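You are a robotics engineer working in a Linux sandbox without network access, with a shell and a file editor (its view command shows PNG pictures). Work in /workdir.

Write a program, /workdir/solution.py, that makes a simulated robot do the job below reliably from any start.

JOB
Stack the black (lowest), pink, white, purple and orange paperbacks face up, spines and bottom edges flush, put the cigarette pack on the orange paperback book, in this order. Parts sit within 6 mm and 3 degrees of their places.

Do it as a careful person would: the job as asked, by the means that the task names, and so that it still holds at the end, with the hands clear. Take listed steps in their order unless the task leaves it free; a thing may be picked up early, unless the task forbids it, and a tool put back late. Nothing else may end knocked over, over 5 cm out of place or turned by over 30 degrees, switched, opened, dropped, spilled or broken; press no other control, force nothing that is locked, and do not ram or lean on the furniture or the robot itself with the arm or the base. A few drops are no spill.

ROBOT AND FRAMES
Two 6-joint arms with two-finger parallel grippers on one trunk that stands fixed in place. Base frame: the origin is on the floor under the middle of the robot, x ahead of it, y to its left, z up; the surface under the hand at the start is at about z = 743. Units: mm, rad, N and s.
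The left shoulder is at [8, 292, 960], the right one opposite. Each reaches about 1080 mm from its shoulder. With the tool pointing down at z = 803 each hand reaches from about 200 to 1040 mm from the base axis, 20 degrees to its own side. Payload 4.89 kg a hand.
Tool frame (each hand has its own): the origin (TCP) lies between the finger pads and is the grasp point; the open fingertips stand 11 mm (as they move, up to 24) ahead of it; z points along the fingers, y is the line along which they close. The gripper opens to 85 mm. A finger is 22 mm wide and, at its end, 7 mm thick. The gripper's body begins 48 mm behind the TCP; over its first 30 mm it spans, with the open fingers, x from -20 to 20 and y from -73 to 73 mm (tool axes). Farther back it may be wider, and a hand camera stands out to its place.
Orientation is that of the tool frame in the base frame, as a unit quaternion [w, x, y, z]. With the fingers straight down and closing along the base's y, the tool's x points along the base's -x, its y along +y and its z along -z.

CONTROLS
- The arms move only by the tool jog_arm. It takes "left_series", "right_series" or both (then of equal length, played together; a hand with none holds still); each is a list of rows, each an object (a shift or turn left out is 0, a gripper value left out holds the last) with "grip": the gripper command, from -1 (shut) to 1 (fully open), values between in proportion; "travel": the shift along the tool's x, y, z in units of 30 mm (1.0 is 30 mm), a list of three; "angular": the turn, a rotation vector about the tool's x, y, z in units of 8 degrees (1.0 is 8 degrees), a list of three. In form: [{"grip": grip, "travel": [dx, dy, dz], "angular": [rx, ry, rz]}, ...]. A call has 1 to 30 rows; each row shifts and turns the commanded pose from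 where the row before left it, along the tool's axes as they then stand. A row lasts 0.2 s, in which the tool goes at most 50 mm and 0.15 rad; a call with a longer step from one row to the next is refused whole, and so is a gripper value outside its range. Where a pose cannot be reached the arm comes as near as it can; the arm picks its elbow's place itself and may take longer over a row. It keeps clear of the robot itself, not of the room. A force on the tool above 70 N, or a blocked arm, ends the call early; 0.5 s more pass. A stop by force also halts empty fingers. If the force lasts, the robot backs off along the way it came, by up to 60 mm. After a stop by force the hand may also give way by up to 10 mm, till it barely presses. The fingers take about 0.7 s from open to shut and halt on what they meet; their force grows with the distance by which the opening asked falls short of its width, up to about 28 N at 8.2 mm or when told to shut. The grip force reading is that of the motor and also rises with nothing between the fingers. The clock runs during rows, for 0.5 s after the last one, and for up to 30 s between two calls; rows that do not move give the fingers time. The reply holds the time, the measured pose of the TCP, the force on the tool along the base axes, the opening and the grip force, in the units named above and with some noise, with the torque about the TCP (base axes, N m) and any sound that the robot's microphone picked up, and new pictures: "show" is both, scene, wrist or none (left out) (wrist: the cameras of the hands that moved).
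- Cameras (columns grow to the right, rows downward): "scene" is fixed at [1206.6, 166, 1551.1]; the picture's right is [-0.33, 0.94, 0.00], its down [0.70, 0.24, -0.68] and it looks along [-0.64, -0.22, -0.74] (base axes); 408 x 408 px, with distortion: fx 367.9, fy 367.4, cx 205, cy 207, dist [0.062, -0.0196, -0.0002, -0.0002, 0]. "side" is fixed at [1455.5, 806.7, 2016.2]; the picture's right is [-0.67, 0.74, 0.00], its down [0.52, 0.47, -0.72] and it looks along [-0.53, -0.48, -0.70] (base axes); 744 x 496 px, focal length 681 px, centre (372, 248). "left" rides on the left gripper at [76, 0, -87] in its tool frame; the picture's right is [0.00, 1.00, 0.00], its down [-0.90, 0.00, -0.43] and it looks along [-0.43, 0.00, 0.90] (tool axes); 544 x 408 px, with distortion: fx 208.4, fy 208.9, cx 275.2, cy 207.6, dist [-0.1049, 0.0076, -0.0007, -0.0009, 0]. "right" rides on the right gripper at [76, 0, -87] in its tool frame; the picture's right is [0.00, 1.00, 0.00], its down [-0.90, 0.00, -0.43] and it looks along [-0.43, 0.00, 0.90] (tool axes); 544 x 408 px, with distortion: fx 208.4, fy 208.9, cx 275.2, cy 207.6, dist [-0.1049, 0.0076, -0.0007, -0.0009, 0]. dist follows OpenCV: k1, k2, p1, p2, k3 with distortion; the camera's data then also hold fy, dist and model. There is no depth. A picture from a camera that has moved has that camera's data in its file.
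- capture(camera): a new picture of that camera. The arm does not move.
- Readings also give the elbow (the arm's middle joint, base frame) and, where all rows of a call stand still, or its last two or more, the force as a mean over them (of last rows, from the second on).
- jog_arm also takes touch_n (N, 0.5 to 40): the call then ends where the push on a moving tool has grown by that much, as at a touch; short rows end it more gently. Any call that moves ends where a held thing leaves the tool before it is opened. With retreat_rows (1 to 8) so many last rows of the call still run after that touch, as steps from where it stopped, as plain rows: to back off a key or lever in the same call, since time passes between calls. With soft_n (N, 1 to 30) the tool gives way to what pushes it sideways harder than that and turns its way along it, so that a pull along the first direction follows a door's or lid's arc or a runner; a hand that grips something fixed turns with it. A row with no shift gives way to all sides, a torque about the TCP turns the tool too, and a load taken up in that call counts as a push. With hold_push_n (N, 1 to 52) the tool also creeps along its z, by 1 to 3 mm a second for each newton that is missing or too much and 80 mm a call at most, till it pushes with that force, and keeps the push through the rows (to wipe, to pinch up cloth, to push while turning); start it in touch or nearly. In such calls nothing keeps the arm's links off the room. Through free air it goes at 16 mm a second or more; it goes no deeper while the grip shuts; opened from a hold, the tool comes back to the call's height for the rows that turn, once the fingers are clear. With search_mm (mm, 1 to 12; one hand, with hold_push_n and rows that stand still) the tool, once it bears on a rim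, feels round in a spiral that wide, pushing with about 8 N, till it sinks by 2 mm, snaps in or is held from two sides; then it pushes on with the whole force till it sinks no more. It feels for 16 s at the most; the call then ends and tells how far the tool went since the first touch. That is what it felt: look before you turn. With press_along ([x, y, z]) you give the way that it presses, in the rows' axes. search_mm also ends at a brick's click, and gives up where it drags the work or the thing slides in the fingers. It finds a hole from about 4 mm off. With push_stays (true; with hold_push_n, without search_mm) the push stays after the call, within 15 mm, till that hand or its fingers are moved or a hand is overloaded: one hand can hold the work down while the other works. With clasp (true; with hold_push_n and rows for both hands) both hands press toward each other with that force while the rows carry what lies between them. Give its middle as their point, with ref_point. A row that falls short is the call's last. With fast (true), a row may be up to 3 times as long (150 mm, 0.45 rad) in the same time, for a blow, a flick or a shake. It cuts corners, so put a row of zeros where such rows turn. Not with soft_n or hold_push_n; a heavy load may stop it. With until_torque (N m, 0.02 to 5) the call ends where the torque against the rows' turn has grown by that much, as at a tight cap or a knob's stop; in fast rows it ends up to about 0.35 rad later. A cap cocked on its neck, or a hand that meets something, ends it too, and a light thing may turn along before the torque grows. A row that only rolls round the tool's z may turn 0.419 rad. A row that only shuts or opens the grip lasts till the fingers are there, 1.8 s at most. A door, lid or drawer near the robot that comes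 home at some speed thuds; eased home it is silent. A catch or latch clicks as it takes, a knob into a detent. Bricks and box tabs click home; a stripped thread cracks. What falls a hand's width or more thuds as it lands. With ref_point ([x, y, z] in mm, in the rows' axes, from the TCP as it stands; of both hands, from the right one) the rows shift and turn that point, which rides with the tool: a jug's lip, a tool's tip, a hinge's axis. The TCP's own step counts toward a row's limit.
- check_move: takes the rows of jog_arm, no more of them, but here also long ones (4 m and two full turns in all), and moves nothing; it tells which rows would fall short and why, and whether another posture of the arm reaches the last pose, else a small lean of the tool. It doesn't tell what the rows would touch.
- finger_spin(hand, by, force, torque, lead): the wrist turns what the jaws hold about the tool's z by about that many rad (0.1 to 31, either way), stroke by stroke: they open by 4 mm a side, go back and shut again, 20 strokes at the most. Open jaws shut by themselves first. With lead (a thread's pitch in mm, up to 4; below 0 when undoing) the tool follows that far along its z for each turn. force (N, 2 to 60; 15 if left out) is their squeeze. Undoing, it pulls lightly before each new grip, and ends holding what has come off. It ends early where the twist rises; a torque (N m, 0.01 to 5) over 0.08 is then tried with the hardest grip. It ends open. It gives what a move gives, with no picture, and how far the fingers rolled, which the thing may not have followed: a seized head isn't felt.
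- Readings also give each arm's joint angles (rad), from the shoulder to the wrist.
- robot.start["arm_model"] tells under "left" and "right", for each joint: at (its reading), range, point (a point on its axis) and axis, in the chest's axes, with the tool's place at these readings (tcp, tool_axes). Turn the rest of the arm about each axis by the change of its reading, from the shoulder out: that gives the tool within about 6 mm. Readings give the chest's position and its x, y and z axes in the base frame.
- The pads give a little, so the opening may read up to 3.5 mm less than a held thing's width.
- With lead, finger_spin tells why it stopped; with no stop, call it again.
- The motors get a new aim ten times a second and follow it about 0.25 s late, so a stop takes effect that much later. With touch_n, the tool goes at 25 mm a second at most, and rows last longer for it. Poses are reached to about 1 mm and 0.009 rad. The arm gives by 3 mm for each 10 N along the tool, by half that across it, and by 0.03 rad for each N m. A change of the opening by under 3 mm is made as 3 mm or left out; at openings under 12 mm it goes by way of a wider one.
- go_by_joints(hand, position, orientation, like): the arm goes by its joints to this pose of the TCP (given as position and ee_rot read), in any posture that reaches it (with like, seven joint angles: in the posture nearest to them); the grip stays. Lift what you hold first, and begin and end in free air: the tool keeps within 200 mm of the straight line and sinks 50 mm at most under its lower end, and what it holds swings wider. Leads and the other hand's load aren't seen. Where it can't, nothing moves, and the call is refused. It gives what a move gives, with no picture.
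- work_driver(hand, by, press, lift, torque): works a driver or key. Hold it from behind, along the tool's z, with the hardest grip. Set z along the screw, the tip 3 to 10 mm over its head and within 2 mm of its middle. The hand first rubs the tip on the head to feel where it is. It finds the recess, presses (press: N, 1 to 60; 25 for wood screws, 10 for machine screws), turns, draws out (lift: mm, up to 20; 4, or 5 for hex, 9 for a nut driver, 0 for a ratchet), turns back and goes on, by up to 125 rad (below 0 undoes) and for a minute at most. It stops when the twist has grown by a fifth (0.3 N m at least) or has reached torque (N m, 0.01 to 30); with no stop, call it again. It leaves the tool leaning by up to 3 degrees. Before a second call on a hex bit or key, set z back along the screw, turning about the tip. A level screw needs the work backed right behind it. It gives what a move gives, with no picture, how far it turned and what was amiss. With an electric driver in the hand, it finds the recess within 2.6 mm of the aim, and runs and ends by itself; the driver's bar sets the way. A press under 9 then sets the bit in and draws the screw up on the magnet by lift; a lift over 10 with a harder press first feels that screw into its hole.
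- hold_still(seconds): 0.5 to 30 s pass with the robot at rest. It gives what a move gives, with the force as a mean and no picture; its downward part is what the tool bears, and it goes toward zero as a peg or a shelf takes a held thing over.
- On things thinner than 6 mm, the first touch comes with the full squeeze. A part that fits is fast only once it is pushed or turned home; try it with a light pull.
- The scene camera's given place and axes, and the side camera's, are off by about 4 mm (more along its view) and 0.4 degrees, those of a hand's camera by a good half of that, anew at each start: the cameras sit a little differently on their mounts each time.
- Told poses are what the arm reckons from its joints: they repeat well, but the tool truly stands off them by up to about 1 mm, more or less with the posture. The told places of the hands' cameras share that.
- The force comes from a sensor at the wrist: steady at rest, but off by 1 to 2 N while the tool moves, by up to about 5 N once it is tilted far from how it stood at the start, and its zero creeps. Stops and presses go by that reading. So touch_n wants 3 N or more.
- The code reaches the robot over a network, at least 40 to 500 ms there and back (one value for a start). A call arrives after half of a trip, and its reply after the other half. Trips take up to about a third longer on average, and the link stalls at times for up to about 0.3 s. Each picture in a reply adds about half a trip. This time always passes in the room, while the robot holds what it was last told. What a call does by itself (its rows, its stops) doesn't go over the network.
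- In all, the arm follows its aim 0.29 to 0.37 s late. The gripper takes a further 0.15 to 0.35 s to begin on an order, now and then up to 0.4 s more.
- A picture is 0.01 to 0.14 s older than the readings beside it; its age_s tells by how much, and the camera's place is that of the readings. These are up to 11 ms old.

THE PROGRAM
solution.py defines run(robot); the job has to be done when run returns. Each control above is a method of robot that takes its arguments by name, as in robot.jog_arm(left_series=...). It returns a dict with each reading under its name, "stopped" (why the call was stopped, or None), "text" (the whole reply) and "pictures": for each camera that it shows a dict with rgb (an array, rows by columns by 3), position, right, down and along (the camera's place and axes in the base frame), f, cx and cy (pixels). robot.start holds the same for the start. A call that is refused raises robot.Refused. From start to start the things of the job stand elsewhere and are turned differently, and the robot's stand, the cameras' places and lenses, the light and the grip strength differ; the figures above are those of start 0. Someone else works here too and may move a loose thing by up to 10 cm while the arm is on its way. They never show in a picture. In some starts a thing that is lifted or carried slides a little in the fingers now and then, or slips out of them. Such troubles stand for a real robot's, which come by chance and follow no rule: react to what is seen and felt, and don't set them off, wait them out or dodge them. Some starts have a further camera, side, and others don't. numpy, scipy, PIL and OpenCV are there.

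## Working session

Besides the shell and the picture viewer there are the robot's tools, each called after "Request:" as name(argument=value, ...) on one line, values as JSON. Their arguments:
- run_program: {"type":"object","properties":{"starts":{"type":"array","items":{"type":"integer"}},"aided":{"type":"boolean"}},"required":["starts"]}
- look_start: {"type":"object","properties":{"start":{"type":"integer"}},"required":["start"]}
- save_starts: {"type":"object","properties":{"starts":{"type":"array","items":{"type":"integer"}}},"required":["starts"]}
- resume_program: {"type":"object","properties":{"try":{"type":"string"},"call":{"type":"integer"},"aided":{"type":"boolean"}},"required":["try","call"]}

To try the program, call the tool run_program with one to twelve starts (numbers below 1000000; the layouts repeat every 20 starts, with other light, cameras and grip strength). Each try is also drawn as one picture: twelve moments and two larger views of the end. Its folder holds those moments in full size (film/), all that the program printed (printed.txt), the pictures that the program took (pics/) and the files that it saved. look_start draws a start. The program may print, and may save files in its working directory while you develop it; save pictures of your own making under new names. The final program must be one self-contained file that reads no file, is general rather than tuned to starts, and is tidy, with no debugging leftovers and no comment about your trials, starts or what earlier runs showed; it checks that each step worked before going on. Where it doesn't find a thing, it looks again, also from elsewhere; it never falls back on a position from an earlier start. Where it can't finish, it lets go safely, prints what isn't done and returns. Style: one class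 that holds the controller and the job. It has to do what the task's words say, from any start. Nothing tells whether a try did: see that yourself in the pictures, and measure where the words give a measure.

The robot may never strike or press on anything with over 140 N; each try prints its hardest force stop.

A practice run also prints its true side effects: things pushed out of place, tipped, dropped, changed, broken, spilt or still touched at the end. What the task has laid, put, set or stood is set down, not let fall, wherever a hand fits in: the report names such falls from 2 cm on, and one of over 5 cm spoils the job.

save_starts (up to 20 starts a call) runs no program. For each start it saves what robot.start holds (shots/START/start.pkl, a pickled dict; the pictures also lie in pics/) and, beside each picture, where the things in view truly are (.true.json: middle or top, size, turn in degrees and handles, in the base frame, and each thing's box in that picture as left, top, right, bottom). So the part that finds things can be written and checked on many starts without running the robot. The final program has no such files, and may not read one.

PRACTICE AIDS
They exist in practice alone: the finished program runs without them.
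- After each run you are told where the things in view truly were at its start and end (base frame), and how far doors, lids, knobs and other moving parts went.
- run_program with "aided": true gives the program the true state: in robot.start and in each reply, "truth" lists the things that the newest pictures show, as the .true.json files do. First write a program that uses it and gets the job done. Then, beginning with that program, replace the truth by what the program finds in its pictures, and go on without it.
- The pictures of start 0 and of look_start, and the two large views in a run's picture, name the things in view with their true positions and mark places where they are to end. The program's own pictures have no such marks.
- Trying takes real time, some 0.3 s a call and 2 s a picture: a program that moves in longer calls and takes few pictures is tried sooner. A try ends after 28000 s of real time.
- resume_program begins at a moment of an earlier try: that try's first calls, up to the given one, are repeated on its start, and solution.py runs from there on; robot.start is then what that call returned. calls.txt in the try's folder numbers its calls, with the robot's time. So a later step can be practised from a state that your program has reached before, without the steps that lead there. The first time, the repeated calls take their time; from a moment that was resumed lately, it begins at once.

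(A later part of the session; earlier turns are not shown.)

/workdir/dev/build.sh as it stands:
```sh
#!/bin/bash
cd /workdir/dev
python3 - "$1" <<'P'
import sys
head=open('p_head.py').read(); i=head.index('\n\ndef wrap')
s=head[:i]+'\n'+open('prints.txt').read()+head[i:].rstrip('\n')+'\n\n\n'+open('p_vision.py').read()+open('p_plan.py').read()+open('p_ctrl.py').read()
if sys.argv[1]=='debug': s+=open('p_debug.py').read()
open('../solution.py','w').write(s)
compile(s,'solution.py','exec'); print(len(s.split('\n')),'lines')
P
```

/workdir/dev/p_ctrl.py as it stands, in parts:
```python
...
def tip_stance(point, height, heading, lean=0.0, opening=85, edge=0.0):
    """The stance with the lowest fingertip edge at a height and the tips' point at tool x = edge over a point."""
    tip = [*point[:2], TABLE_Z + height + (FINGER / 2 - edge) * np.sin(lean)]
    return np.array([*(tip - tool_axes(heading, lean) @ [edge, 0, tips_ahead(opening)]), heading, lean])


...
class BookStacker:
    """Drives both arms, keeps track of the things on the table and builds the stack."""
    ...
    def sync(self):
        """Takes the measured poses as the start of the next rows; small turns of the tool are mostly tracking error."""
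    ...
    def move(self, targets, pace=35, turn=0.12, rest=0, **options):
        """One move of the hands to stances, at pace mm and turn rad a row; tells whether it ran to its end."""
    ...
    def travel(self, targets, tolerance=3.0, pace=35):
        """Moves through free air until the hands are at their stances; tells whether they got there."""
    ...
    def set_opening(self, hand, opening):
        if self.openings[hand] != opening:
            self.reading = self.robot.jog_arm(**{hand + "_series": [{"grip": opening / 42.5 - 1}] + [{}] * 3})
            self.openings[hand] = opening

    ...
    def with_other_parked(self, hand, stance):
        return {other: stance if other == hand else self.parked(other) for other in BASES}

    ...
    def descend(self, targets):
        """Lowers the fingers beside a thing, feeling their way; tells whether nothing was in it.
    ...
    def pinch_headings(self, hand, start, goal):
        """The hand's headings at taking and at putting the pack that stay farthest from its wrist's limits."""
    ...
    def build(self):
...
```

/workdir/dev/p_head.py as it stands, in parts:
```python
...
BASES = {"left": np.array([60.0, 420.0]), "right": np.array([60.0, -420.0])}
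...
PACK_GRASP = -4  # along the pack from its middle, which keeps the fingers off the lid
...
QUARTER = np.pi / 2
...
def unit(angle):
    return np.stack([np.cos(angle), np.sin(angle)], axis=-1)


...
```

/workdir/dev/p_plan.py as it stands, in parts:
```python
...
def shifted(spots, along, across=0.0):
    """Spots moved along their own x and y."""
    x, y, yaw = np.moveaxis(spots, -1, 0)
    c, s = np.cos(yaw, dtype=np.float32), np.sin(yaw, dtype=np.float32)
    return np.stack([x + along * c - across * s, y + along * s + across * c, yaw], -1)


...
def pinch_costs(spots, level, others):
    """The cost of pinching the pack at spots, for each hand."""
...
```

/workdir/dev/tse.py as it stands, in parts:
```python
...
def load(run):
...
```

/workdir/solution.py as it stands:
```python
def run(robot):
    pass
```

Request:
resume_program(try="022_start313", call=307)

```text
start 313: the program ran to its end; ended at 659 s after 0 calls; force stops 0; side effects: cigarette was pushed out of place; cigarette pack is still touched; picture: runs/025_start313/film.png
truly, at the start (base frame, mm): black paperback book middle [824.0, -322.0, 755.0], turned 102.0 degrees; pale pink paperback book middle [756.0, -234.0, 745.0], turned 152.0 degrees; white paperback book middle [563.0, -90.0, 746.0], turned 149.0 degrees; purple paperback book middle [774.0, 79.0, 748.0], turned 177.0 degrees; orange paperback book middle [754.0, 348.0, 747.0], turned -102.0 degrees; cigarette pack middle [956.0, 61.0, 753.0], turned 115.0 degrees; cover of the orange paperback book middle [754.0, 348.0, 758.0], turned to -0.0 degrees (shut 0.0, open 180.0); front half of the orange paperback book middle [754.0, 348.0, 754.0], turned to -0.0 degrees (shut 0.0, open 180.0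); cover of the purple paperback book middle [774.0, 79.0, 762.0], turned to -0.0 degrees (shut 0.0, open 180.0); front half of the purple paperback book middle [774.0, 79.0, 757.0], turned to -0.0 degrees (shut 0.0, open 180.0); cover of the black paperback book middle [825.0, -322.0, 771.0], turned to -0.0 degrees (shut 0.0, open 180.0); front half of the black paperback book middle [825.0, -322.0, 765.0], turned to -0.0 degrees (shut 0.0, open 180.0); cover of the pale pink paperback book middle [756.0, -234.0, 751.0], turned to -0.0 degrees (shut 0.0, open 180.0); front half of the pale pink paperback book middle [756.0, -234.0, 749.0], turned to -0.0 degrees (shut 0.0, open 180.0); cover of the white paperback book middle [563.0, -90.0, 754.0], turned to -0.0 degrees (shut 0.0, open 180.0); front half of the white paperback book middle [563.0, -90.0, 751.0], turned to -0.0 degrees (shut 0.0, open 180.0)
truly, at the end (base frame, mm): black paperback book middle [727.0, -168.0, 748.0], turned 161.0 degrees; pale pink paperback book middle [729.0, -164.0, 766.0], turned 161.0 degrees; white paperback book middle [727.0, -164.0, 776.0], turned 161.0 degrees; purple paperback book middle [742.0, -153.0, 790.0], turned 161.0 degrees; orange paperback book middle [748.0, -151.0, 809.0], turned 161.0 degrees; cigarette pack middle [891.0, 199.0, 754.0], turned 115.0 degrees; cigarette pack lid middle [854.0, 181.0, 756.0], turned to -0.0 degrees (shut 0.0, open 150.0); yellow paperback book middle [902.0, 512.0, 765.0], turned 86.0 degrees; front half of the yellow paperback book middle [902.0, 512.0, 772.0], turned to -0.0 degrees (shut 0.0, open 180.0); cover of the yellow paperback book middle [902.0, 512.0, 775.0], turned to -0.0 degrees (shut 0.0, open 180.0); cover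 of the blue paperback book middle [900.0, 515.0, 760.0], turned to -0.0 degrees (shut 0.0, open 180.0); front half of the blue paperback book middle [900.0, 515.0, 756.0], turned to -0.0 degrees (shut 0.0, open 180.0); blue paperback book middle [900.0, 515.0, 747.0], turned 94.0 degrees; cover of the white paperback book middle [727.0, -164.0, 784.0], turned to -0.0 degrees (shut 0.0, open 180.0); front half of the white paperback book middle [727.0, -164.0, 781.0], turned to -0.0 degrees (shut 0.0, open 180.0); cover of the orange paperback book middle [748.0, -151.0, 820.0], turned to -0.0 degrees (shut 0.0, open 180.0)
truly, parts that move: cover of the orange paperback book turns from 0 (shut) to 180 (open) degrees: -0 at the start, -0 to -0 on the way, -0 at the end; front half of the orange paperback book turns from 0 (shut) to 180 (open) degrees: -0 at the start, -0 to -0 on the way, -0 at the end; cover of the purple paperback book turns from 0 (shut) to 180 (open) degrees: -0 at the start, -0 to -0 on the way, -0 at the end; front half of the purple paperback book turns from 0 (shut) to 180 (open) degrees: -0 at the start, -0 to -0 on the way, -0 at the end; cover of the black paperback book turns from 0 (shut) to 180 (open) degrees: -0 at the start, -0 to -0 on the way, -0 at the end; front half of the black paperback book turns from 0 (shut) to 180 (open) degrees: -0 at the start, -0 to -0 on the way, -0 at the end; cover of the pale pink paperback book turns from 0 (shut) to 180 (open) degrees: -0 at the start, -0 to -0 on the way, -0 at the end; front half of the pale pink paperback book turns from 0 (shut) to 180 (open) degrees: -0 at the start, -0 to -0 on the way, -0 at the end
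```

```bash
cd /workdir; for d in runs/017* runs/021* runs/022*; do echo -n "${d:5:3}${d:14}: "; awk '/pinch/{ if($1-p>6) printf "%s/%s ", $5,$6; p=$1}' $d/log.txt; echo -n " | "; done; echo; python3 - <<'P'
import json,glob
seen=set()
for f in sorted(glob.glob('/workdir/shots/*/**/*.true.json',recursive=True)):
    d=json.load(open(f)); d=d if isinstance(d,list) else d.get('things',d)
    for x in d:
        if 'cig' in x['name'] and x['name'] not in seen: seen.add(x['name']); print(x)
P
```

```text
017226: 45.5/12.3 45.5/11.9  | 017228: 45.5/11.5  | 017230: 45.5/14.3  | 017231: 45.5/8.5 45.5/8.1  | 017232: 45.6/12.4 45.6/13.1  | 017233: 45.6/10.8  | 017235: 45.6/10.4  | 017236: 45.1/16.6  | 017237: 45.6/14.3  | 017238: 45.9/7.9  | 021300: 45.6/15.4 45.1/13.7  | 021301: 45.6/10.9 45.6/12.4  | 021302: 45.2/15.8 45.6/13.3  | 021303: 45.6/13.4 45.6/13.1  | 021304: 45.6/13.4  | 021305: 45.6/15.5 45.6/13.8  | 021306: 45.5/11.6  | 021307: 45.5/10.3 45.5/10.8  | 021308: 45.6/13.0  | 021309: 45.5/13.4 45.5/13.0 45.5/13.4  | 022310: 45.5/10.4  | 022311: 45.6/14.3 45.6/14.7  | 022312: 45.6/11.5  | 022313: 45.6/8.1  | 022314: 45.6/9.7  | 022315: 45.1/16.9 45.5/15.2 45.5/15.8  | 022316: 45.6/13.7  | 022317: 45.5/10.0  | 022318: 45.6/14.5  | 022319: 45.6/8.0  | 
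{'name': 'cigarette pack', 'centre': [871.0, -117.0, 753.0], 'size': [46.0, 76.0, 21.0], 'yaw': -128.0, 'tilt': 0, 'foot_top_z': [743.0, 764.0], 'box': [199, 255, 219, 282]}
{'name': 'cigarette pack lid', 'centre': [756.0, -99.0, 756.0], 'handles': [[763.0, -102.0, 764.0]], 'moves': 'turns', 'axis': [-0.4, -0.92, 0.0], 'pivot': [760.0, -100.0, 743.0], 'now': -0.0, 'shut_open': [0.0, 150.0], 'box': [157, 228, 187, 252]}
```

```bash
cd /workdir/dev; cat > exp_cig.py <<'P'


TN={'black':'black paperback book','pink':'pale pink paperback book','white':'white paperback book','purple':'purple paperback book','orange':'orange paperback book','pack':'cigarette pack'}
PLAN=@PLAN@
def run(robot):
    job=BookStacker(robot); T={x['name']:x for x in robot.start['truth']}
    t=T['cigarette pack']; y=np.radians(t['yaw']); spot=np.r_[np.array(t['centre'][:2])+6*unit(y+QUARTER),y]
    mode,n=PLAN[int(t['centre'][0])]
    hand=list(BASES)[np.argmin(pinch_costs(spot,0,{}))]
    first,_=job.pinch_headings(hand,spot,spot); rng=np.random.default_rng(1)
    def st(h,dx=0,dy=0,da=0): return tip_stance(shifted(spot,dx,PACK_GRASP+dy),h,first+da,opening=46)
    def grip(*ops,rest=3):
        job.reading=robot.jog_arm(**{hand+'_series':[{'grip':o/42.5-1} for o in ops]+[{}]*rest}); job.openings[hand]=ops[-1]
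        return '%.1f/%.0f'%(job.reading[hand+'_gripper_width'],job.reading[hand+'_gripper_force'])
    job.set_opening(hand,64); job.travel(job.with_other_parked(hand,st(130)),tolerance=10); job.travel({hand:st(45)},tolerance=1); job.descend({hand:st(3)})
    R=[]
    close={'hard':(0,),'gentle':(58,54,51,48,48,45,45,42)}.get(mode,(42,))
    for i in range(n):
        job.sync(); job.move({hand:st(3,rng.uniform(-2.5,2.5),0,rng.uniform(-.02,.02))},rest=1)
        R.append(grip(*close)); grip(64)
    R.append(grip(*close))
    job.sync(); job.move({hand:st(70)},pace=20)
    if mode=='shake':
        for i in range(8):
            job.move({hand:st(70,40*(-1)**i,0)},pace=45); job.move({hand:st(70,0,40*(-1)**i,.4*(-1)**i)},pace=45)
    job.move({hand:st(70)+[-80,0,0,0,0]},pace=20,rest=2)
    print(mode,n,R[:3],job.reading[hand+'_gripper_width'])
P
cat > mkexp.sh <<'P'
cd /workdir/dev; bash build.sh final; sed "s/@PLAN@/$1/" exp_cig.py >> ../solution.py
P
bash mkexp.sh "{764:('hard',4),795:('hard',4),833:('now',40),837:('now',40),786:('now',40),793:('shake',0),853:('shake',0)}"
```

```text
1463 lines
```

Request:
run_program(starts=[301,316,305,307,317,310,303], aided=true)

```text
start 301: the program ran to its end; ended at 39 s after 21 calls; force stops 0; side effects: cigarette pack broken; cigarette was pushed out of place; cigarette pack is still touched; picture: runs/026_start301/film.png
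truly, at the start (base frame, mm): black paperback book middle [578.0, -283.0, 755.0], turned 104.0 degrees; pale pink paperback book middle [506.0, -199.0, 745.0], turned 154.0 degrees; white paperback book middle [411.0, -42.0, 746.0], turned 161.0 degrees; purple paperback book middle [522.0, 209.0, 748.0], turned -84.0 degrees; orange paperback book middle [525.0, 391.0, 747.0], turned -87.0 degrees; cigarette pack middle [764.0, -20.0, 753.0], turned 65.0 degrees; cover of the black paperback book middle [579.0, -283.0, 771.0], turned to -0.0 degrees (shut 0.0, open 180.0); front half of the black paperback book middle [579.0, -283.0, 765.0], turned to -0.0 degrees (shut 0.0, open 180.0); cover of the orange paperback book middle [525.0, 391.0, 758.0], turned to -0.0 degrees (shut 0.0, open 180.0); cover of the purple paperback book middle [522.0, 209.0, 762.0], turned to -0.0 degrees (shut 0.0, open 180.0); front half of the orange paperback book middle [525.0, 391.0, 754.0], turned to -0.0 degrees (shut 0.0, open 180.0); front half of the purple paperback book middle [522.0, 209.0, 757.0], turned to -0.0 degrees (shut 0.0, open 180.0); cover of the pale pink paperback book middle [506.0, -199.0, 751.0], turned to -0.0 degrees (shut 0.0, open 180.0); front half of the pale pink paperback book middle [506.0, -199.0, 749.0], turned to -0.0 degrees (shut 0.0, open 180.0); cover of the yellow paperback book middle [702.0, 562.0, 775.0], turned to -0.0 degrees (shut 0.0, open 180.0); front half of the yellow paperback book middle [702.0, 562.0, 772.0], turned to -0.0 degrees (shut 0.0, open 180.0)
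truly, at the end (base frame, mm): black paperback book middle [578.0, -283.0, 755.0], turned 104.0 degrees; pale pink paperback book middle [506.0, -199.0, 745.0], turned 154.0 degrees; white paperback book middle [411.0, -42.0, 746.0], turned 161.0 degrees; purple paperback book middle [522.0, 209.0, 748.0], turned -84.0 degrees; orange paperback book middle [525.0, 391.0, 747.0], turned -87.0 degrees; cigarette pack middle [683.0, -19.0, 821.0], turned 65.0 degrees; cigarette pack lid middle [645.0, -2.0, 823.0], turned to 0.0 degrees (shut 0.0, open 150.0); cover of the black paperback book middle [579.0, -283.0, 771.0], turned to -0.0 degrees (shut 0.0, open 180.0); front half of the black paperback book middle [579.0, -283.0, 765.0], turned to -0.0 degrees (shut 0.0, open 180.0); cover of the pale pink paperback book middle [506.0, -199.0, 751.0], turned to -0.0 degrees (shut 0.0, open 180.0); front half of the pale pink paperback book middle [506.0, -199.0, 749.0], turned to -0.0 degrees (shut 0.0, open 180.0); cover of the white paperback book middle [411.0, -42.0, 754.0], turned to -0.0 degrees (shut 0.0, open 180.0); front half of the white paperback book middle [411.0, -42.0, 751.0], turned to -0.0 degrees (shut 0.0, open 180.0); cover of the purple paperback book middle [522.0, 209.0, 762.0], turned to -0.0 degrees (shut 0.0, open 180.0); front half of the purple paperback book middle [522.0, 209.0, 757.0], turned to -0.0 degrees (shut 0.0, open 180.0); cover of the orange paperback book middle [525.0, 391.0, 758.0], turned to -0.0 degrees (shut 0.0, open 180.0)
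truly, parts that move: cover of the black paperback book turns from 0 (shut) to 180 (open) degrees: -0 at the start, -0 to -0 on the way, -0 at the end; front half of the black paperback book turns from 0 (shut) to 180 (open) degrees: -0 at the start, -0 to -0 on the way, -0 at the end; cover of the orange paperback book turns from 0 (shut) to 180 (open) degrees: -0 at the start, -0 to -0 on the way, -0 at the end; cover of the purple paperback book turns from 0 (shut) to 180 (open) degrees: -0 at the start, -0 to -0 on the way, -0 at the end; front half of the orange paperback book turns from 0 (shut) to 180 (open) degrees: -0 at the start, -0 to -0 on the way, -0 at the end; front half of the purple paperback book turns from 0 (shut) to 180 (open) degrees: -0 at the start, -0 to -0 on the way, -0 at the end; cover of the pale pink paperback book turns from 0 (shut) to 180 (open) degrees: -0 at the start, -0 to -0 on the way, -0 at the end; front half of the pale pink paperback book turns from 0 (shut) to 180 (open) degrees: -0 at the start, -0 to -0 on the way, -0 at the end
hard 4 ['43.6/20', '42.4/21', '42.4/22'] 42.0

start 316: the program ran to its end; ended at 43 s after 20 calls; force stops 0; side effects: cigarette pack broken; cigarette pack is still touched; picture: runs/026_start316/film.png
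truly, at the start (base frame, mm): black paperback book middle [590.0, -367.0, 755.0], turned 90.0 degrees; pale pink paperback book middle [540.0, -268.0, 745.0], turned 140.0 degrees; white paperback book middle [388.0, -136.0, 746.0], turned 139.0 degrees; purple paperback book middle [491.0, 113.0, 748.0], turned 73.0 degrees; orange paperback book middle [491.0, 308.0, 747.0], turned -85.0 degrees; cigarette pack middle [795.0, -115.0, 753.0], turned 66.0 degrees; cover of the black paperback book middle [590.0, -368.0, 771.0], turned to -0.0 degrees (shut 0.0, open 180.0); front half of the black paperback book middle [590.0, -368.0, 765.0], turned to -0.0 degrees (shut 0.0, open 180.0); cover of the purple paperback book middle [491.0, 113.0, 762.0], turned to -0.0 degrees (shut 0.0, open 180.0); front half of the purple paperback book middle [491.0, 113.0, 757.0], turned to -0.0 degrees (shut 0.0, open 180.0); cover of the orange paperback book middle [491.0, 308.0, 758.0], turned to -0.0 degrees (shut 0.0, open 180.0); front half of the orange paperback book middle [491.0, 308.0, 754.0], turned to -0.0 degrees (shut 0.0, open 180.0); cover of the pale pink paperback book middle [540.0, -268.0, 751.0], turned to -0.0 degrees (shut 0.0, open 180.0); front half of the pale pink paperback book middle [540.0, -268.0, 749.0], turned to -0.0 degrees (shut 0.0, open 180.0); cigarette pack lid middle [756.0, -99.0, 756.0], turned to -0.0 degrees (shut 0.0, open 150.0); cover of the white paperback book middle [388.0, -136.0, 754.0], turned to -0.0 degrees (shut 0.0, open 180.0)
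truly, at the end (base frame, mm): black paperback book middle [590.0, -367.0, 755.0], turned 90.0 degrees; pale pink paperback book middle [540.0, -268.0, 745.0], turned 140.0 degrees; white paperback book middle [388.0, -136.0, 746.0], turned 139.0 degrees; purple paperback book middle [491.0, 113.0, 748.0], turned 73.0 degrees; orange paperback book middle [491.0, 308.0, 747.0], turned -85.0 degrees; cigarette pack middle [715.0, -115.0, 820.0], turned 66.0 degrees; cigarette pack lid middle [677.0, -98.0, 822.0], turned to 0.0 degrees (shut 0.0, open 150.0); cover of the orange paperback book middle [491.0, 308.0, 758.0], turned to -0.0 degrees (shut 0.0, open 180.0); front half of the orange paperback book middle [491.0, 308.0, 754.0], turned to -0.0 degrees (shut 0.0, open 180.0); cover of the pale pink paperback book middle [540.0, -268.0, 751.0], turned to -0.0 degrees (shut 0.0, open 180.0); front half of the pale pink paperback book middle [540.0, -268.0, 749.0], turned to -0.0 degrees (shut 0.0, open 180.0); cover of the black paperback book middle [590.0, -368.0, 771.0], turned to -0.0 degrees (shut 0.0, open 180.0); front half of the black paperback book middle [590.0, -368.0, 765.0], turned to -0.0 degrees (shut 0.0, open 180.0); cover of the purple paperback book middle [491.0, 113.0, 762.0], turned to -0.0 degrees (shut 0.0, open 180.0); wooden book rack middle [455.0, 610.0, 808.0], turned -180.0 degrees; front half of the purple paperback book middle [491.0, 113.0, 757.0], turned to -0.0 degrees (shut 0.0, open 180.0)
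truly, parts that move: cover of the black paperback book turns from 0 (shut) to 180 (open) degrees: -0 at the start, -0 to -0 on the way, -0 at the end; front half of the black paperback book turns from 0 (shut) to 180 (open) degrees: -0 at the start, -0 to -0 on the way, -0 at the end; cover of the purple paperback book turns from 0 (shut) to 180 (open) degrees: -0 at the start, -0 to -0 on the way, -0 at the end; front half of the purple paperback book turns from 0 (shut) to 180 (open) degrees: -0 at the start, -0 to -0 on the way, -0 at the end; cover of the orange paperback book turns from 0 (shut) to 180 (open) degrees: -0 at the start, -0 to -0 on the way, -0 at the end; front half of the orange paperback book turns from 0 (shut) to 180 (open) degrees: -0 at the start, -0 to -0 on the way, -0 at the end; cover of the pale pink paperback book turns from 0 (shut) to 180 (open) degrees: -0 at the start, -0 to -0 on the way, -0 at the end; front half of the pale pink paperback book turns from 0 (shut) to 180 (open) degrees: -0 at the start, -0 to -0 on the way, -0 at the end
hard 4 ['42.8/25', '41.6/26', '41.2/27'] 41.2

start 305: the program ran to its end; ended at 232 s after 128 calls; force stops 0; side effects: cigarette pack is still touched; picture: runs/026_start305/film.png
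truly, at the start (base frame, mm): black paperback book middle [691.0, -293.0, 755.0], turned 93.0 degrees; pale pink paperback book middle [638.0, -196.0, 745.0], turned 143.0 degrees; white paperback book middle [477.0, -45.0, 746.0], turned 152.0 degrees; purple paperback book middle [620.0, 208.0, 748.0], turned 75.0 degrees; orange paperback book middle [659.0, 392.0, 747.0], turned 83.0 degrees; cigarette pack middle [833.0, 13.0, 753.0], turned 49.0 degrees; cover of the black paperback book middle [692.0, -294.0, 771.0], turned to -0.0 degrees (shut 0.0, open 180.0); front half of the black paperback book middle [692.0, -294.0, 765.0], turned to -0.0 degrees (shut 0.0, open 180.0); cover of the purple paperback book middle [620.0, 208.0, 762.0], turned to -0.0 degrees (shut 0.0, open 180.0); front half of the purple paperback book middle [620.0, 208.0, 757.0], turned to -0.0 degrees (shut 0.0, open 180.0); cover of the pale pink paperback book middle [638.0, -196.0, 751.0], turned to -0.0 degrees (shut 0.0, open 180.0); front half of the pale pink paperback book middle [638.0, -196.0, 749.0], turned to -0.0 degrees (shut 0.0, open 180.0); cover of the orange paperback book middle [659.0, 392.0, 758.0], turned to -0.0 degrees (shut 0.0, open 180.0); front half of the orange paperback book middle [659.0, 392.0, 754.0], turned to -0.0 degrees (shut 0.0, open 180.0); cigarette pack lid middle [801.0, 40.0, 756.0], turned to -0.0 degrees (shut 0.0, open 150.0); cover of the white paperback book middle [477.0, -45.0, 754.0], turned to -0.0 degrees (shut 0.0, open 180.0)
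truly, at the end (base frame, mm): black paperback book middle [691.0, -293.0, 755.0], turned 93.0 degrees; pale pink paperback book middle [638.0, -196.0, 745.0], turned 143.0 degrees; white paperback book middle [477.0, -45.0, 746.0], turned 152.0 degrees; purple paperback book middle [620.0, 208.0, 748.0], turned 75.0 degrees; orange paperback book middle [659.0, 392.0, 747.0], turned 83.0 degrees; cigarette pack middle [747.0, 18.0, 820.0], turned 49.0 degrees; cigarette pack lid middle [716.0, 45.0, 822.0], turned to 0.0 degrees (shut 0.0, open 150.0); cover of the purple paperback book middle [620.0, 208.0, 762.0], turned to -0.0 degrees (shut 0.0, open 180.0); front half of the purple paperback book middle [620.0, 208.0, 757.0], turned to -0.0 degrees (shut 0.0, open 180.0); cover of the pale pink paperback book middle [638.0, -196.0, 751.0], turned to -0.0 degrees (shut 0.0, open 180.0); front half of the pale pink paperback book middle [638.0, -196.0, 749.0], turned to -0.0 degrees (shut 0.0, open 180.0); cover of the white paperback book middle [477.0, -45.0, 754.0], turned to -0.0 degrees (shut 0.0, open 180.0); front half of the white paperback book middle [477.0, -45.0, 751.0], turned to -0.0 degrees (shut 0.0, open 180.0); cover of the black paperback book middle [692.0, -294.0, 771.0], turned to -0.0 degrees (shut 0.0, open 180.0); front half of the black paperback book middle [692.0, -294.0, 765.0], turned to -0.0 degrees (shut 0.0, open 180.0); cover of the orange paperback book middle [659.0, 392.0, 758.0], turned to -0.0 degrees (shut 0.0, open 180.0)
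truly, parts that move: cover of the black paperback book turns from 0 (shut) to 180 (open) degrees: -0 at the start, -0 to -0 on the way, -0 at the end; front half of the black paperback book turns from 0 (shut) to 180 (open) degrees: -0 at the start, -0 to -0 on the way, -0 at the end; cover of the purple paperback book turns from 0 (shut) to 180 (open) degrees: -0 at the start, -0 to -0 on the way, -0 at the end; front half of the purple paperback book turns from 0 (shut) to 180 (open) degrees: -0 at the start, -0 to -0 on the way, -0 at the end; cover of the pale pink paperback book turns from 0 (shut) to 180 (open) degrees: -0 at the start, -0 to -0 on the way, -0 at the end; front half of the pale pink paperback book turns from 0 (shut) to 180 (open) degrees: -0 at the start, -0 to -0 on the way, -0 at the end; cover of the orange paperback book turns from 0 (shut) to 180 (open) degrees: -0 at the start, -0 to -0 on the way, -0 at the end; front half of the orange paperback book turns from 0 (shut) to 180 (open) degrees: -0 at the start, -0 to -0 on the way, -0 at the end
now 40 ['45.6/14', '45.6/13', '45.6/15'] 45.6

start 307: the program ran to its end; ended at 231 s after 130 calls; force stops 0; side effects: cigarette was pushed out of place; cigarette pack is still touched; picture: runs/026_start307/film.png
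truly, at the start (base frame, mm): black paperback book middle [657.0, -237.0, 755.0], turned 83.0 degrees; pale pink paperback book middle [621.0, -132.0, 745.0], turned 132.0 degrees; white paperback book middle [460.0, -8.0, 746.0], turned 157.0 degrees; purple paperback book middle [622.0, 204.0, 748.0], turned 95.0 degrees; orange paperback book middle [673.0, 416.0, 747.0], turned -145.0 degrees; cigarette pack middle [837.0, 39.0, 753.0], turned -36.0 degrees; cover of the purple paperback book middle [622.0, 204.0, 762.0], turned to -0.0 degrees (shut 0.0, open 180.0); cover of the orange paperback book middle [673.0, 416.0, 758.0], turned to -0.0 degrees (shut 0.0, open 180.0); front half of the purple paperback book middle [622.0, 204.0, 757.0], turned to -0.0 degrees (shut 0.0, open 180.0); front half of the orange paperback book middle [673.0, 416.0, 754.0], turned to -0.0 degrees (shut 0.0, open 180.0); cover of the black paperback book middle [657.0, -237.0, 771.0], turned to -0.0 degrees (shut 0.0, open 180.0); front half of the black paperback book middle [657.0, -237.0, 765.0], turned to -0.0 degrees (shut 0.0, open 180.0); cover of the pale pink paperback book middle [621.0, -132.0, 751.0], turned to -0.0 degrees (shut 0.0, open 180.0); front half of the pale pink paperback book middle [621.0, -132.0, 749.0], turned to -0.0 degrees (shut 0.0, open 180.0); cover of the white paperback book middle [460.0, -8.0, 754.0], turned to -0.0 degrees (shut 0.0, open 180.0); front half of the white paperback book middle [460.0, -8.0, 751.0], turned to -0.0 degrees (shut 0.0, open 180.0)
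truly, at the end (base frame, mm): black paperback book middle [657.0, -237.0, 755.0], turned 83.0 degrees; pale pink paperback book middle [621.0, -132.0, 745.0], turned 132.0 degrees; white paperback book middle [460.0, -8.0, 746.0], turned 157.0 degrees; purple paperback book middle [622.0, 204.0, 748.0], turned 95.0 degrees; orange paperback book middle [673.0, 416.0, 747.0], turned -145.0 degrees; cigarette pack middle [760.0, 43.0, 820.0], turned -36.0 degrees; cigarette pack lid middle [784.0, 77.0, 823.0], turned to 0.0 degrees (shut 0.0, open 150.0); cover of the purple paperback book middle [622.0, 204.0, 762.0], turned to -0.0 degrees (shut 0.0, open 180.0); front half of the purple paperback book middle [622.0, 204.0, 757.0], turned to -0.0 degrees (shut 0.0, open 180.0); cover of the pale pink paperback book middle [621.0, -132.0, 751.0], turned to -0.0 degrees (shut 0.0, open 180.0); front half of the pale pink paperback book middle [621.0, -132.0, 749.0], turned to -0.0 degrees (shut 0.0, open 180.0); cover of the black paperback book middle [657.0, -237.0, 771.0], turned to -0.0 degrees (shut 0.0, open 180.0); front half of the black paperback book middle [657.0, -237.0, 765.0], turned to -0.0 degrees (shut 0.0, open 180.0); cover of the white paperback book middle [460.0, -8.0, 754.0], turned to -0.0 degrees (shut 0.0, open 180.0); front half of the white paperback book middle [460.0, -8.0, 751.0], turned to -0.0 degrees (shut 0.0, open 180.0); cover of the orange paperback book middle [673.0, 416.0, 758.0], turned to -0.0 degrees (shut 0.0, open 180.0)
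truly, parts that move: cover of the purple paperback book turns from 0 (shut) to 180 (open) degrees: -0 at the start, -0 to -0 on the way, -0 at the end; cover of the orange paperback book turns from 0 (shut) to 180 (open) degrees: -0 at the start, -0 to -0 on the way, -0 at the end; front half of the purple paperback book turns from 0 (shut) to 180 (open) degrees: -0 at the start, -0 to -0 on the way, -0 at the end; front half of the orange paperback book turns from 0 (shut) to 180 (open) degrees: -0 at the start, -0 to -0 on the way, -0 at the end; cover of the black paperback book turns from 0 (shut) to 180 (open) degrees: -0 at the start, -0 to -0 on the way, -0 at the end; front half of the black paperback book turns from 0 (shut) to 180 (open) degrees: -0 at the start, -0 to -0 on the way, -0 at the end; cover of the pale pink paperback book turns from 0 (shut) to 180 (open) degrees: -0 at the start, -0 to -0 on the way, -0 at the end; front half of the pale pink paperback book turns from 0 (shut) to 180 (open) degrees: -0 at the start, -0 to -0 on the way, -0 at the end
now 40 ['45.5/11', '45.5/10', '45.5/10'] 45.5

start 317: the program ran to its end; ended at 236 s after 129 calls; force stops 0; side effects: cigarette was pushed out of place; cigarette was pushed out of place; cigarette pack is still touched; picture: runs/026_start317/film.png
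truly, at the start (base frame, mm): black paperback book middle [593.0, -315.0, 755.0], turned 96.0 degrees; pale pink paperback book middle [534.0, -221.0, 745.0], turned 146.0 degrees; white paperback book middle [414.0, -98.0, 746.0], turned 159.0 degrees; purple paperback book middle [562.0, 129.0, 748.0], turned 95.0 degrees; orange paperback book middle [634.0, 310.0, 747.0], turned -92.0 degrees; cigarette pack middle [786.0, 80.0, 753.0], turned 36.0 degrees; cover of the purple paperback book middle [562.0, 129.0, 762.0], turned to -0.0 degrees (shut 0.0, open 180.0); front half of the purple paperback book middle [562.0, 129.0, 757.0], turned to -0.0 degrees (shut 0.0, open 180.0); cover of the orange paperback book middle [634.0, 310.0, 758.0], turned to -0.0 degrees (shut 0.0, open 180.0); cover of the black paperback book middle [594.0, -315.0, 771.0], turned to -0.0 degrees (shut 0.0, open 180.0); front half of the orange paperback book middle [634.0, 310.0, 754.0], turned to -0.0 degrees (shut 0.0, open 180.0); cigarette pack lid middle [761.0, 114.0, 756.0], turned to -0.0 degrees (shut 0.0, open 150.0); front half of the black paperback book middle [594.0, -315.0, 765.0], turned to -0.0 degrees (shut 0.0, open 180.0); cover of the white paperback book middle [414.0, -98.0, 754.0], turned to -0.0 degrees (shut 0.0, open 180.0); front half of the white paperback book middle [414.0, -98.0, 751.0], turned to -0.0 degrees (shut 0.0, open 180.0); cover of the pale pink paperback book middle [534.0, -221.0, 751.0], turned to -0.0 degrees (shut 0.0, open 180.0)
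truly, at the end (base frame, mm): black paperback book middle [593.0, -315.0, 755.0], turned 96.0 degrees; pale pink paperback book middle [534.0, -221.0, 745.0], turned 146.0 degrees; white paperback book middle [414.0, -98.0, 746.0], turned 159.0 degrees; purple paperback book middle [562.0, 129.0, 748.0], turned 95.0 degrees; orange paperback book middle [634.0, 310.0, 747.0], turned -92.0 degrees; cigarette pack middle [705.0, 83.0, 820.0], turned 36.0 degrees; cigarette pack lid middle [681.0, 116.0, 823.0], turned to 0.0 degrees (shut 0.0, open 150.0); cover of the purple paperback book middle [562.0, 129.0, 762.0], turned to -0.0 degrees (shut 0.0, open 180.0); front half of the purple paperback book middle [562.0, 129.0, 757.0], turned to -0.0 degrees (shut 0.0, open 180.0); cover of the black paperback book middle [594.0, -315.0, 771.0], turned to -0.0 degrees (shut 0.0, open 180.0); front half of the black paperback book middle [594.0, -315.0, 765.0], turned to -0.0 degrees (shut 0.0, open 180.0); cover of the orange paperback book middle [634.0, 310.0, 758.0], turned to -0.0 degrees (shut 0.0, open 180.0); front half of the orange paperback book middle [634.0, 310.0, 754.0], turned to -0.0 degrees (shut 0.0, open 180.0); cover of the pale pink paperback book middle [534.0, -221.0, 751.0], turned to -0.0 degrees (shut 0.0, open 180.0); front half of the pale pink paperback book middle [534.0, -221.0, 749.0], turned to -0.0 degrees (shut 0.0, open 180.0); cover of the white paperback book middle [414.0, -98.0, 754.0], turned to -0.0 degrees (shut 0.0, open 180.0)
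truly, parts that move: cover of the purple paperback book turns from 0 (shut) to 180 (open) degrees: -0 at the start, -0 to -0 on the way, -0 at the end; front half of the purple paperback book turns from 0 (shut) to 180 (open) degrees: -0 at the start, -0 to -0 on the way, -0 at the end; cover of the orange paperback book turns from 0 (shut) to 180 (open) degrees: -0 at the start, -0 to -0 on the way, -0 at the end; cover of the black paperback book turns from 0 (shut) to 180 (open) degrees: -0 at the start, -0 to -0 on the way, -0 at the end; front half of the orange paperback book turns from 0 (shut) to 180 (open) degrees: -0 at the start, -0 to -0 on the way, -0 at the end; cigarette pack lid turns from 0 (shut) to 150 (open) degrees: -0 at the start, -0 to -0 on the way, 0 at the end; front half of the black paperback book turns from 0 (shut) to 180 (open) degrees: -0 at the start, -0 to -0 on the way, -0 at the end; cover of the white paperback book turns from 0 (shut) to 180 (open) degrees: -0 at the start, -0 to -0 on the way, -0 at the end
now 40 ['45.9/10', '45.5/10', '45.5/10'] 45.5

start 310: the program ran to its end; ended at 46 s after 24 calls; force stops 0; side effects: cigarette pack is still touched; picture: runs/026_start310/film.png
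truly, at the start (base frame, mm): black paperback book middle [606.0, -343.0, 755.0], turned 88.0 degrees; pale pink paperback book middle [560.0, -243.0, 745.0], turned 138.0 degrees; white paperback book middle [415.0, -110.0, 746.0], turned 154.0 degrees; purple paperback book middle [621.0, 77.0, 748.0], turned -7.0 degrees; orange paperback book middle [515.0, 362.0, 747.0], turned -90.0 degrees; cigarette pack middle [793.0, -18.0, 753.0], turned -104.0 degrees; cover of the black paperback book middle [607.0, -344.0, 771.0], turned to -0.0 degrees (shut 0.0, open 180.0); front half of the black paperback book middle [607.0, -344.0, 765.0], turned to -0.0 degrees (shut 0.0, open 180.0); cover of the purple paperback book middle [621.0, 77.0, 762.0], turned to -0.0 degrees (shut 0.0, open 180.0); front half of the purple paperback book middle [621.0, 77.0, 757.0], turned to -0.0 degrees (shut 0.0, open 180.0); cover of the orange paperback book middle [515.0, 362.0, 758.0], turned to -0.0 degrees (shut 0.0, open 180.0); front half of the orange paperback book middle [515.0, 362.0, 754.0], turned to -0.0 degrees (shut 0.0, open 180.0); cover of the pale pink paperback book middle [560.0, -243.0, 751.0], turned to -0.0 degrees (shut 0.0, open 180.0); front half of the pale pink paperback book middle [560.0, -243.0, 749.0], turned to -0.0 degrees (shut 0.0, open 180.0); cigarette pack lid middle [834.0, -28.0, 756.0], turned to -0.0 degrees (shut 0.0, open 150.0); cover of the yellow paperback book middle [752.0, 512.0, 775.0], turned to -0.0 degrees (shut 0.0, open 180.0)
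truly, at the end (base frame, mm): black paperback book middle [606.0, -343.0, 755.0], turned 88.0 degrees; pale pink paperback book middle [560.0, -243.0, 745.0], turned 138.0 degrees; white paperback book middle [415.0, -110.0, 746.0], turned 154.0 degrees; purple paperback book middle [621.0, 77.0, 748.0], turned -7.0 degrees; orange paperback book middle [515.0, 362.0, 747.0], turned -90.0 degrees; cigarette pack middle [713.0, -18.0, 806.0], turned -104.0 degrees; cigarette pack lid middle [753.0, -28.0, 802.0], turned to 0.0 degrees (shut 0.0, open 150.0); cover of the purple paperback book middle [621.0, 77.0, 762.0], turned to -0.0 degrees (shut 0.0, open 180.0); front half of the purple paperback book middle [621.0, 77.0, 757.0], turned to -0.0 degrees (shut 0.0, open 180.0); cover of the orange paperback book middle [515.0, 362.0, 758.0], turned to -0.0 degrees (shut 0.0, open 180.0); front half of the orange paperback book middle [515.0, 362.0, 754.0], turned to -0.0 degrees (shut 0.0, open 180.0); cover of the pale pink paperback book middle [560.0, -243.0, 751.0], turned to -0.0 degrees (shut 0.0, open 180.0); front half of the pale pink paperback book middle [560.0, -243.0, 749.0], turned to -0.0 degrees (shut 0.0, open 180.0); cover of the white paperback book middle [415.0, -110.0, 754.0], turned to -0.0 degrees (shut 0.0, open 180.0); front half of the white paperback book middle [415.0, -110.0, 751.0], turned to -0.0 degrees (shut 0.0, open 180.0); cover of the black paperback book middle [607.0, -344.0, 771.0], turned to -0.0 degrees (shut 0.0, open 180.0)
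truly, parts that move: cover of the black paperback book turns from 0 (shut) to 180 (open) degrees: -0 at the start, -0 to -0 on the way, -0 at the end; front half of the black paperback book turns from 0 (shut) to 180 (open) degrees: -0 at the start, -0 to -0 on the way, -0 at the end; cover of the purple paperback book turns from 0 (shut) to 180 (open) degrees: -0 at the start, -0 to -0 on the way, -0 at the end; front half of the purple paperback book turns from 0 (shut) to 180 (open) degrees: -0 at the start, -0 to -0 on the way, -0 at the end; cover of the orange paperback book turns from 0 (shut) to 180 (open) degrees: -0 at the start, -0 to -0 on the way, -0 at the end; front half of the orange paperback book turns from 0 (shut) to 180 (open) degrees: -0 at the start, -0 to -0 on the way, -0 at the end; cover of the pale pink paperback book turns from 0 (shut) to 180 (open) degrees: -0 at the start, -0 to -0 on the way, -0 at the end; front half of the pale pink paperback book turns from 0 (shut) to 180 (open) degrees: -0 at the start, -0 to -0 on the way, -0 at the end
shake 0 ['45.5/10'] 45.5

start 303: the program ran to its end; ended at 41 s after 24 calls; force stops 0; side effects: cigarette pack is still touched; picture: runs/026_start303/film.png
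truly, at the start (base frame, mm): black paperback book middle [618.0, -244.0, 755.0], turned 91.0 degrees; pale pink paperback book middle [568.0, -145.0, 745.0], turned 141.0 degrees; white paperback book middle [429.0, -7.0, 746.0], turned 150.0 degrees; purple paperback book middle [565.0, 211.0, 748.0], turned 91.0 degrees; orange paperback book middle [581.0, 397.0, 747.0], turned 126.0 degrees; cigarette pack middle [853.0, 59.0, 753.0], turned 143.0 degrees; cover of the black paperback book middle [619.0, -245.0, 771.0], turned to -0.0 degrees (shut 0.0, open 180.0); cover of the purple paperback book middle [565.0, 211.0, 762.0], turned to -0.0 degrees (shut 0.0, open 180.0); front half of the black paperback book middle [618.0, -244.0, 765.0], turned to -0.0 degrees (shut 0.0, open 180.0); front half of the purple paperback book middle [565.0, 211.0, 757.0], turned to -0.0 degrees (shut 0.0, open 180.0); cover of the pale pink paperback book middle [568.0, -145.0, 751.0], turned to -0.0 degrees (shut 0.0, open 180.0); front half of the pale pink paperback book middle [568.0, -145.0, 749.0], turned to -0.0 degrees (shut 0.0, open 180.0); cover of the orange paperback book middle [581.0, 397.0, 758.0], turned to -0.0 degrees (shut 0.0, open 180.0); front half of the orange paperback book middle [581.0, 397.0, 754.0], turned to -0.0 degrees (shut 0.0, open 180.0); cover of the white paperback book middle [429.0, -7.0, 754.0], turned to -0.0 degrees (shut 0.0, open 180.0); front half of the white paperback book middle [429.0, -7.0, 751.0], turned to -0.0 degrees (shut 0.0, open 180.0)
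truly, at the end (base frame, mm): black paperback book middle [618.0, -244.0, 755.0], turned 91.0 degrees; pale pink paperback book middle [568.0, -145.0, 745.0], turned 141.0 degrees; white paperback book middle [429.0, -7.0, 746.0], turned 150.0 degrees; purple paperback book middle [565.0, 211.0, 748.0], turned 91.0 degrees; orange paperback book middle [581.0, 397.0, 747.0], turned 126.0 degrees; cigarette pack middle [774.0, 60.0, 820.0], turned 143.0 degrees; cigarette pack lid middle [749.0, 26.0, 822.0], turned to 0.0 degrees (shut 0.0, open 150.0); cover of the purple paperback book middle [565.0, 211.0, 762.0], turned to -0.0 degrees (shut 0.0, open 180.0); front half of the purple paperback book middle [565.0, 211.0, 757.0], turned to -0.0 degrees (shut 0.0, open 180.0); cover of the black paperback book middle [619.0, -245.0, 771.0], turned to -0.0 degrees (shut 0.0, open 180.0); front half of the black paperback book middle [618.0, -244.0, 765.0], turned to -0.0 degrees (shut 0.0, open 180.0); cover of the pale pink paperback book middle [568.0, -145.0, 751.0], turned to -0.0 degrees (shut 0.0, open 180.0); front half of the pale pink paperback book middle [568.0, -145.0, 749.0], turned to -0.0 degrees (shut 0.0, open 180.0); cover of the white paperback book middle [429.0, -7.0, 754.0], turned to -0.0 degrees (shut 0.0, open 180.0); front half of the white paperback book middle [429.0, -7.0, 751.0], turned to -0.0 degrees (shut 0.0, open 180.0); cover of the orange paperback book middle [581.0, 397.0, 758.0], turned to -0.0 degrees (shut 0.0, open 180.0)
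truly, parts that move: cover of the black paperback book turns from 0 (shut) to 180 (open) degrees: -0 at the start, -0 to -0 on the way, -0 at the end; cover of the purple paperback book turns from 0 (shut) to 180 (open) degrees: -0 at the start, -0 to -0 on the way, -0 at the end; front half of the black paperback book turns from 0 (shut) to 180 (open) degrees: -0 at the start, -0 to -0 on the way, -0 at the end; front half of the purple paperback book turns from 0 (shut) to 180 (open) degrees: -0 at the start, -0 to -0 on the way, -0 at the end; cover of the pale pink paperback book turns from 0 (shut) to 180 (open) degrees: -0 at the start, -0 to -0 on the way, -0 at the end; front half of the pale pink paperback book turns from 0 (shut) to 180 (open) degrees: -0 at the start, -0 to -0 on the way, -0 at the end; cover of the orange paperback book turns from 0 (shut) to 180 (open) degrees: -0 at the start, -0 to -0 on the way, -0 at the end; front half of the orange paperback book turns from 0 (shut) to 180 (open) degrees: -0 at the start, -0 to -0 on the way, -0 at the end
shake 0 ['45.6/13'] 45.6
```

```bash
cd /workdir/dev; python3 - <<'P'
s=open('exp_cig.py').read()
s=s.replace("[{'grip':o/42.5-1} for o in ops]+[{}]*rest","[r for o in ops for r in ({'grip':o/42.5-1},{})]+[{}]*(rest-1)")
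s=s.replace("'gentle':(58,54,51,48,48,45,45,42)","'gentle':(53.1,49.9,46.7,43.5)")
s=s.replace("job.descend({hand:st(3)})","job.descend({hand:st(H)})").replace("job.move({hand:st(3,","job.move({hand:st(H,").replace("    hand=list(BASES)","    H=10 if mode=='high' else 3\n    hand=list(BASES)")
open('exp_cig.py','w').write(s)
P
bash mkexp.sh "{837:('gentle',90),786:('gentle',90),733:('gentle',90),793:('high',120),766:('high',120)}"
```

```text
1463 lines
```

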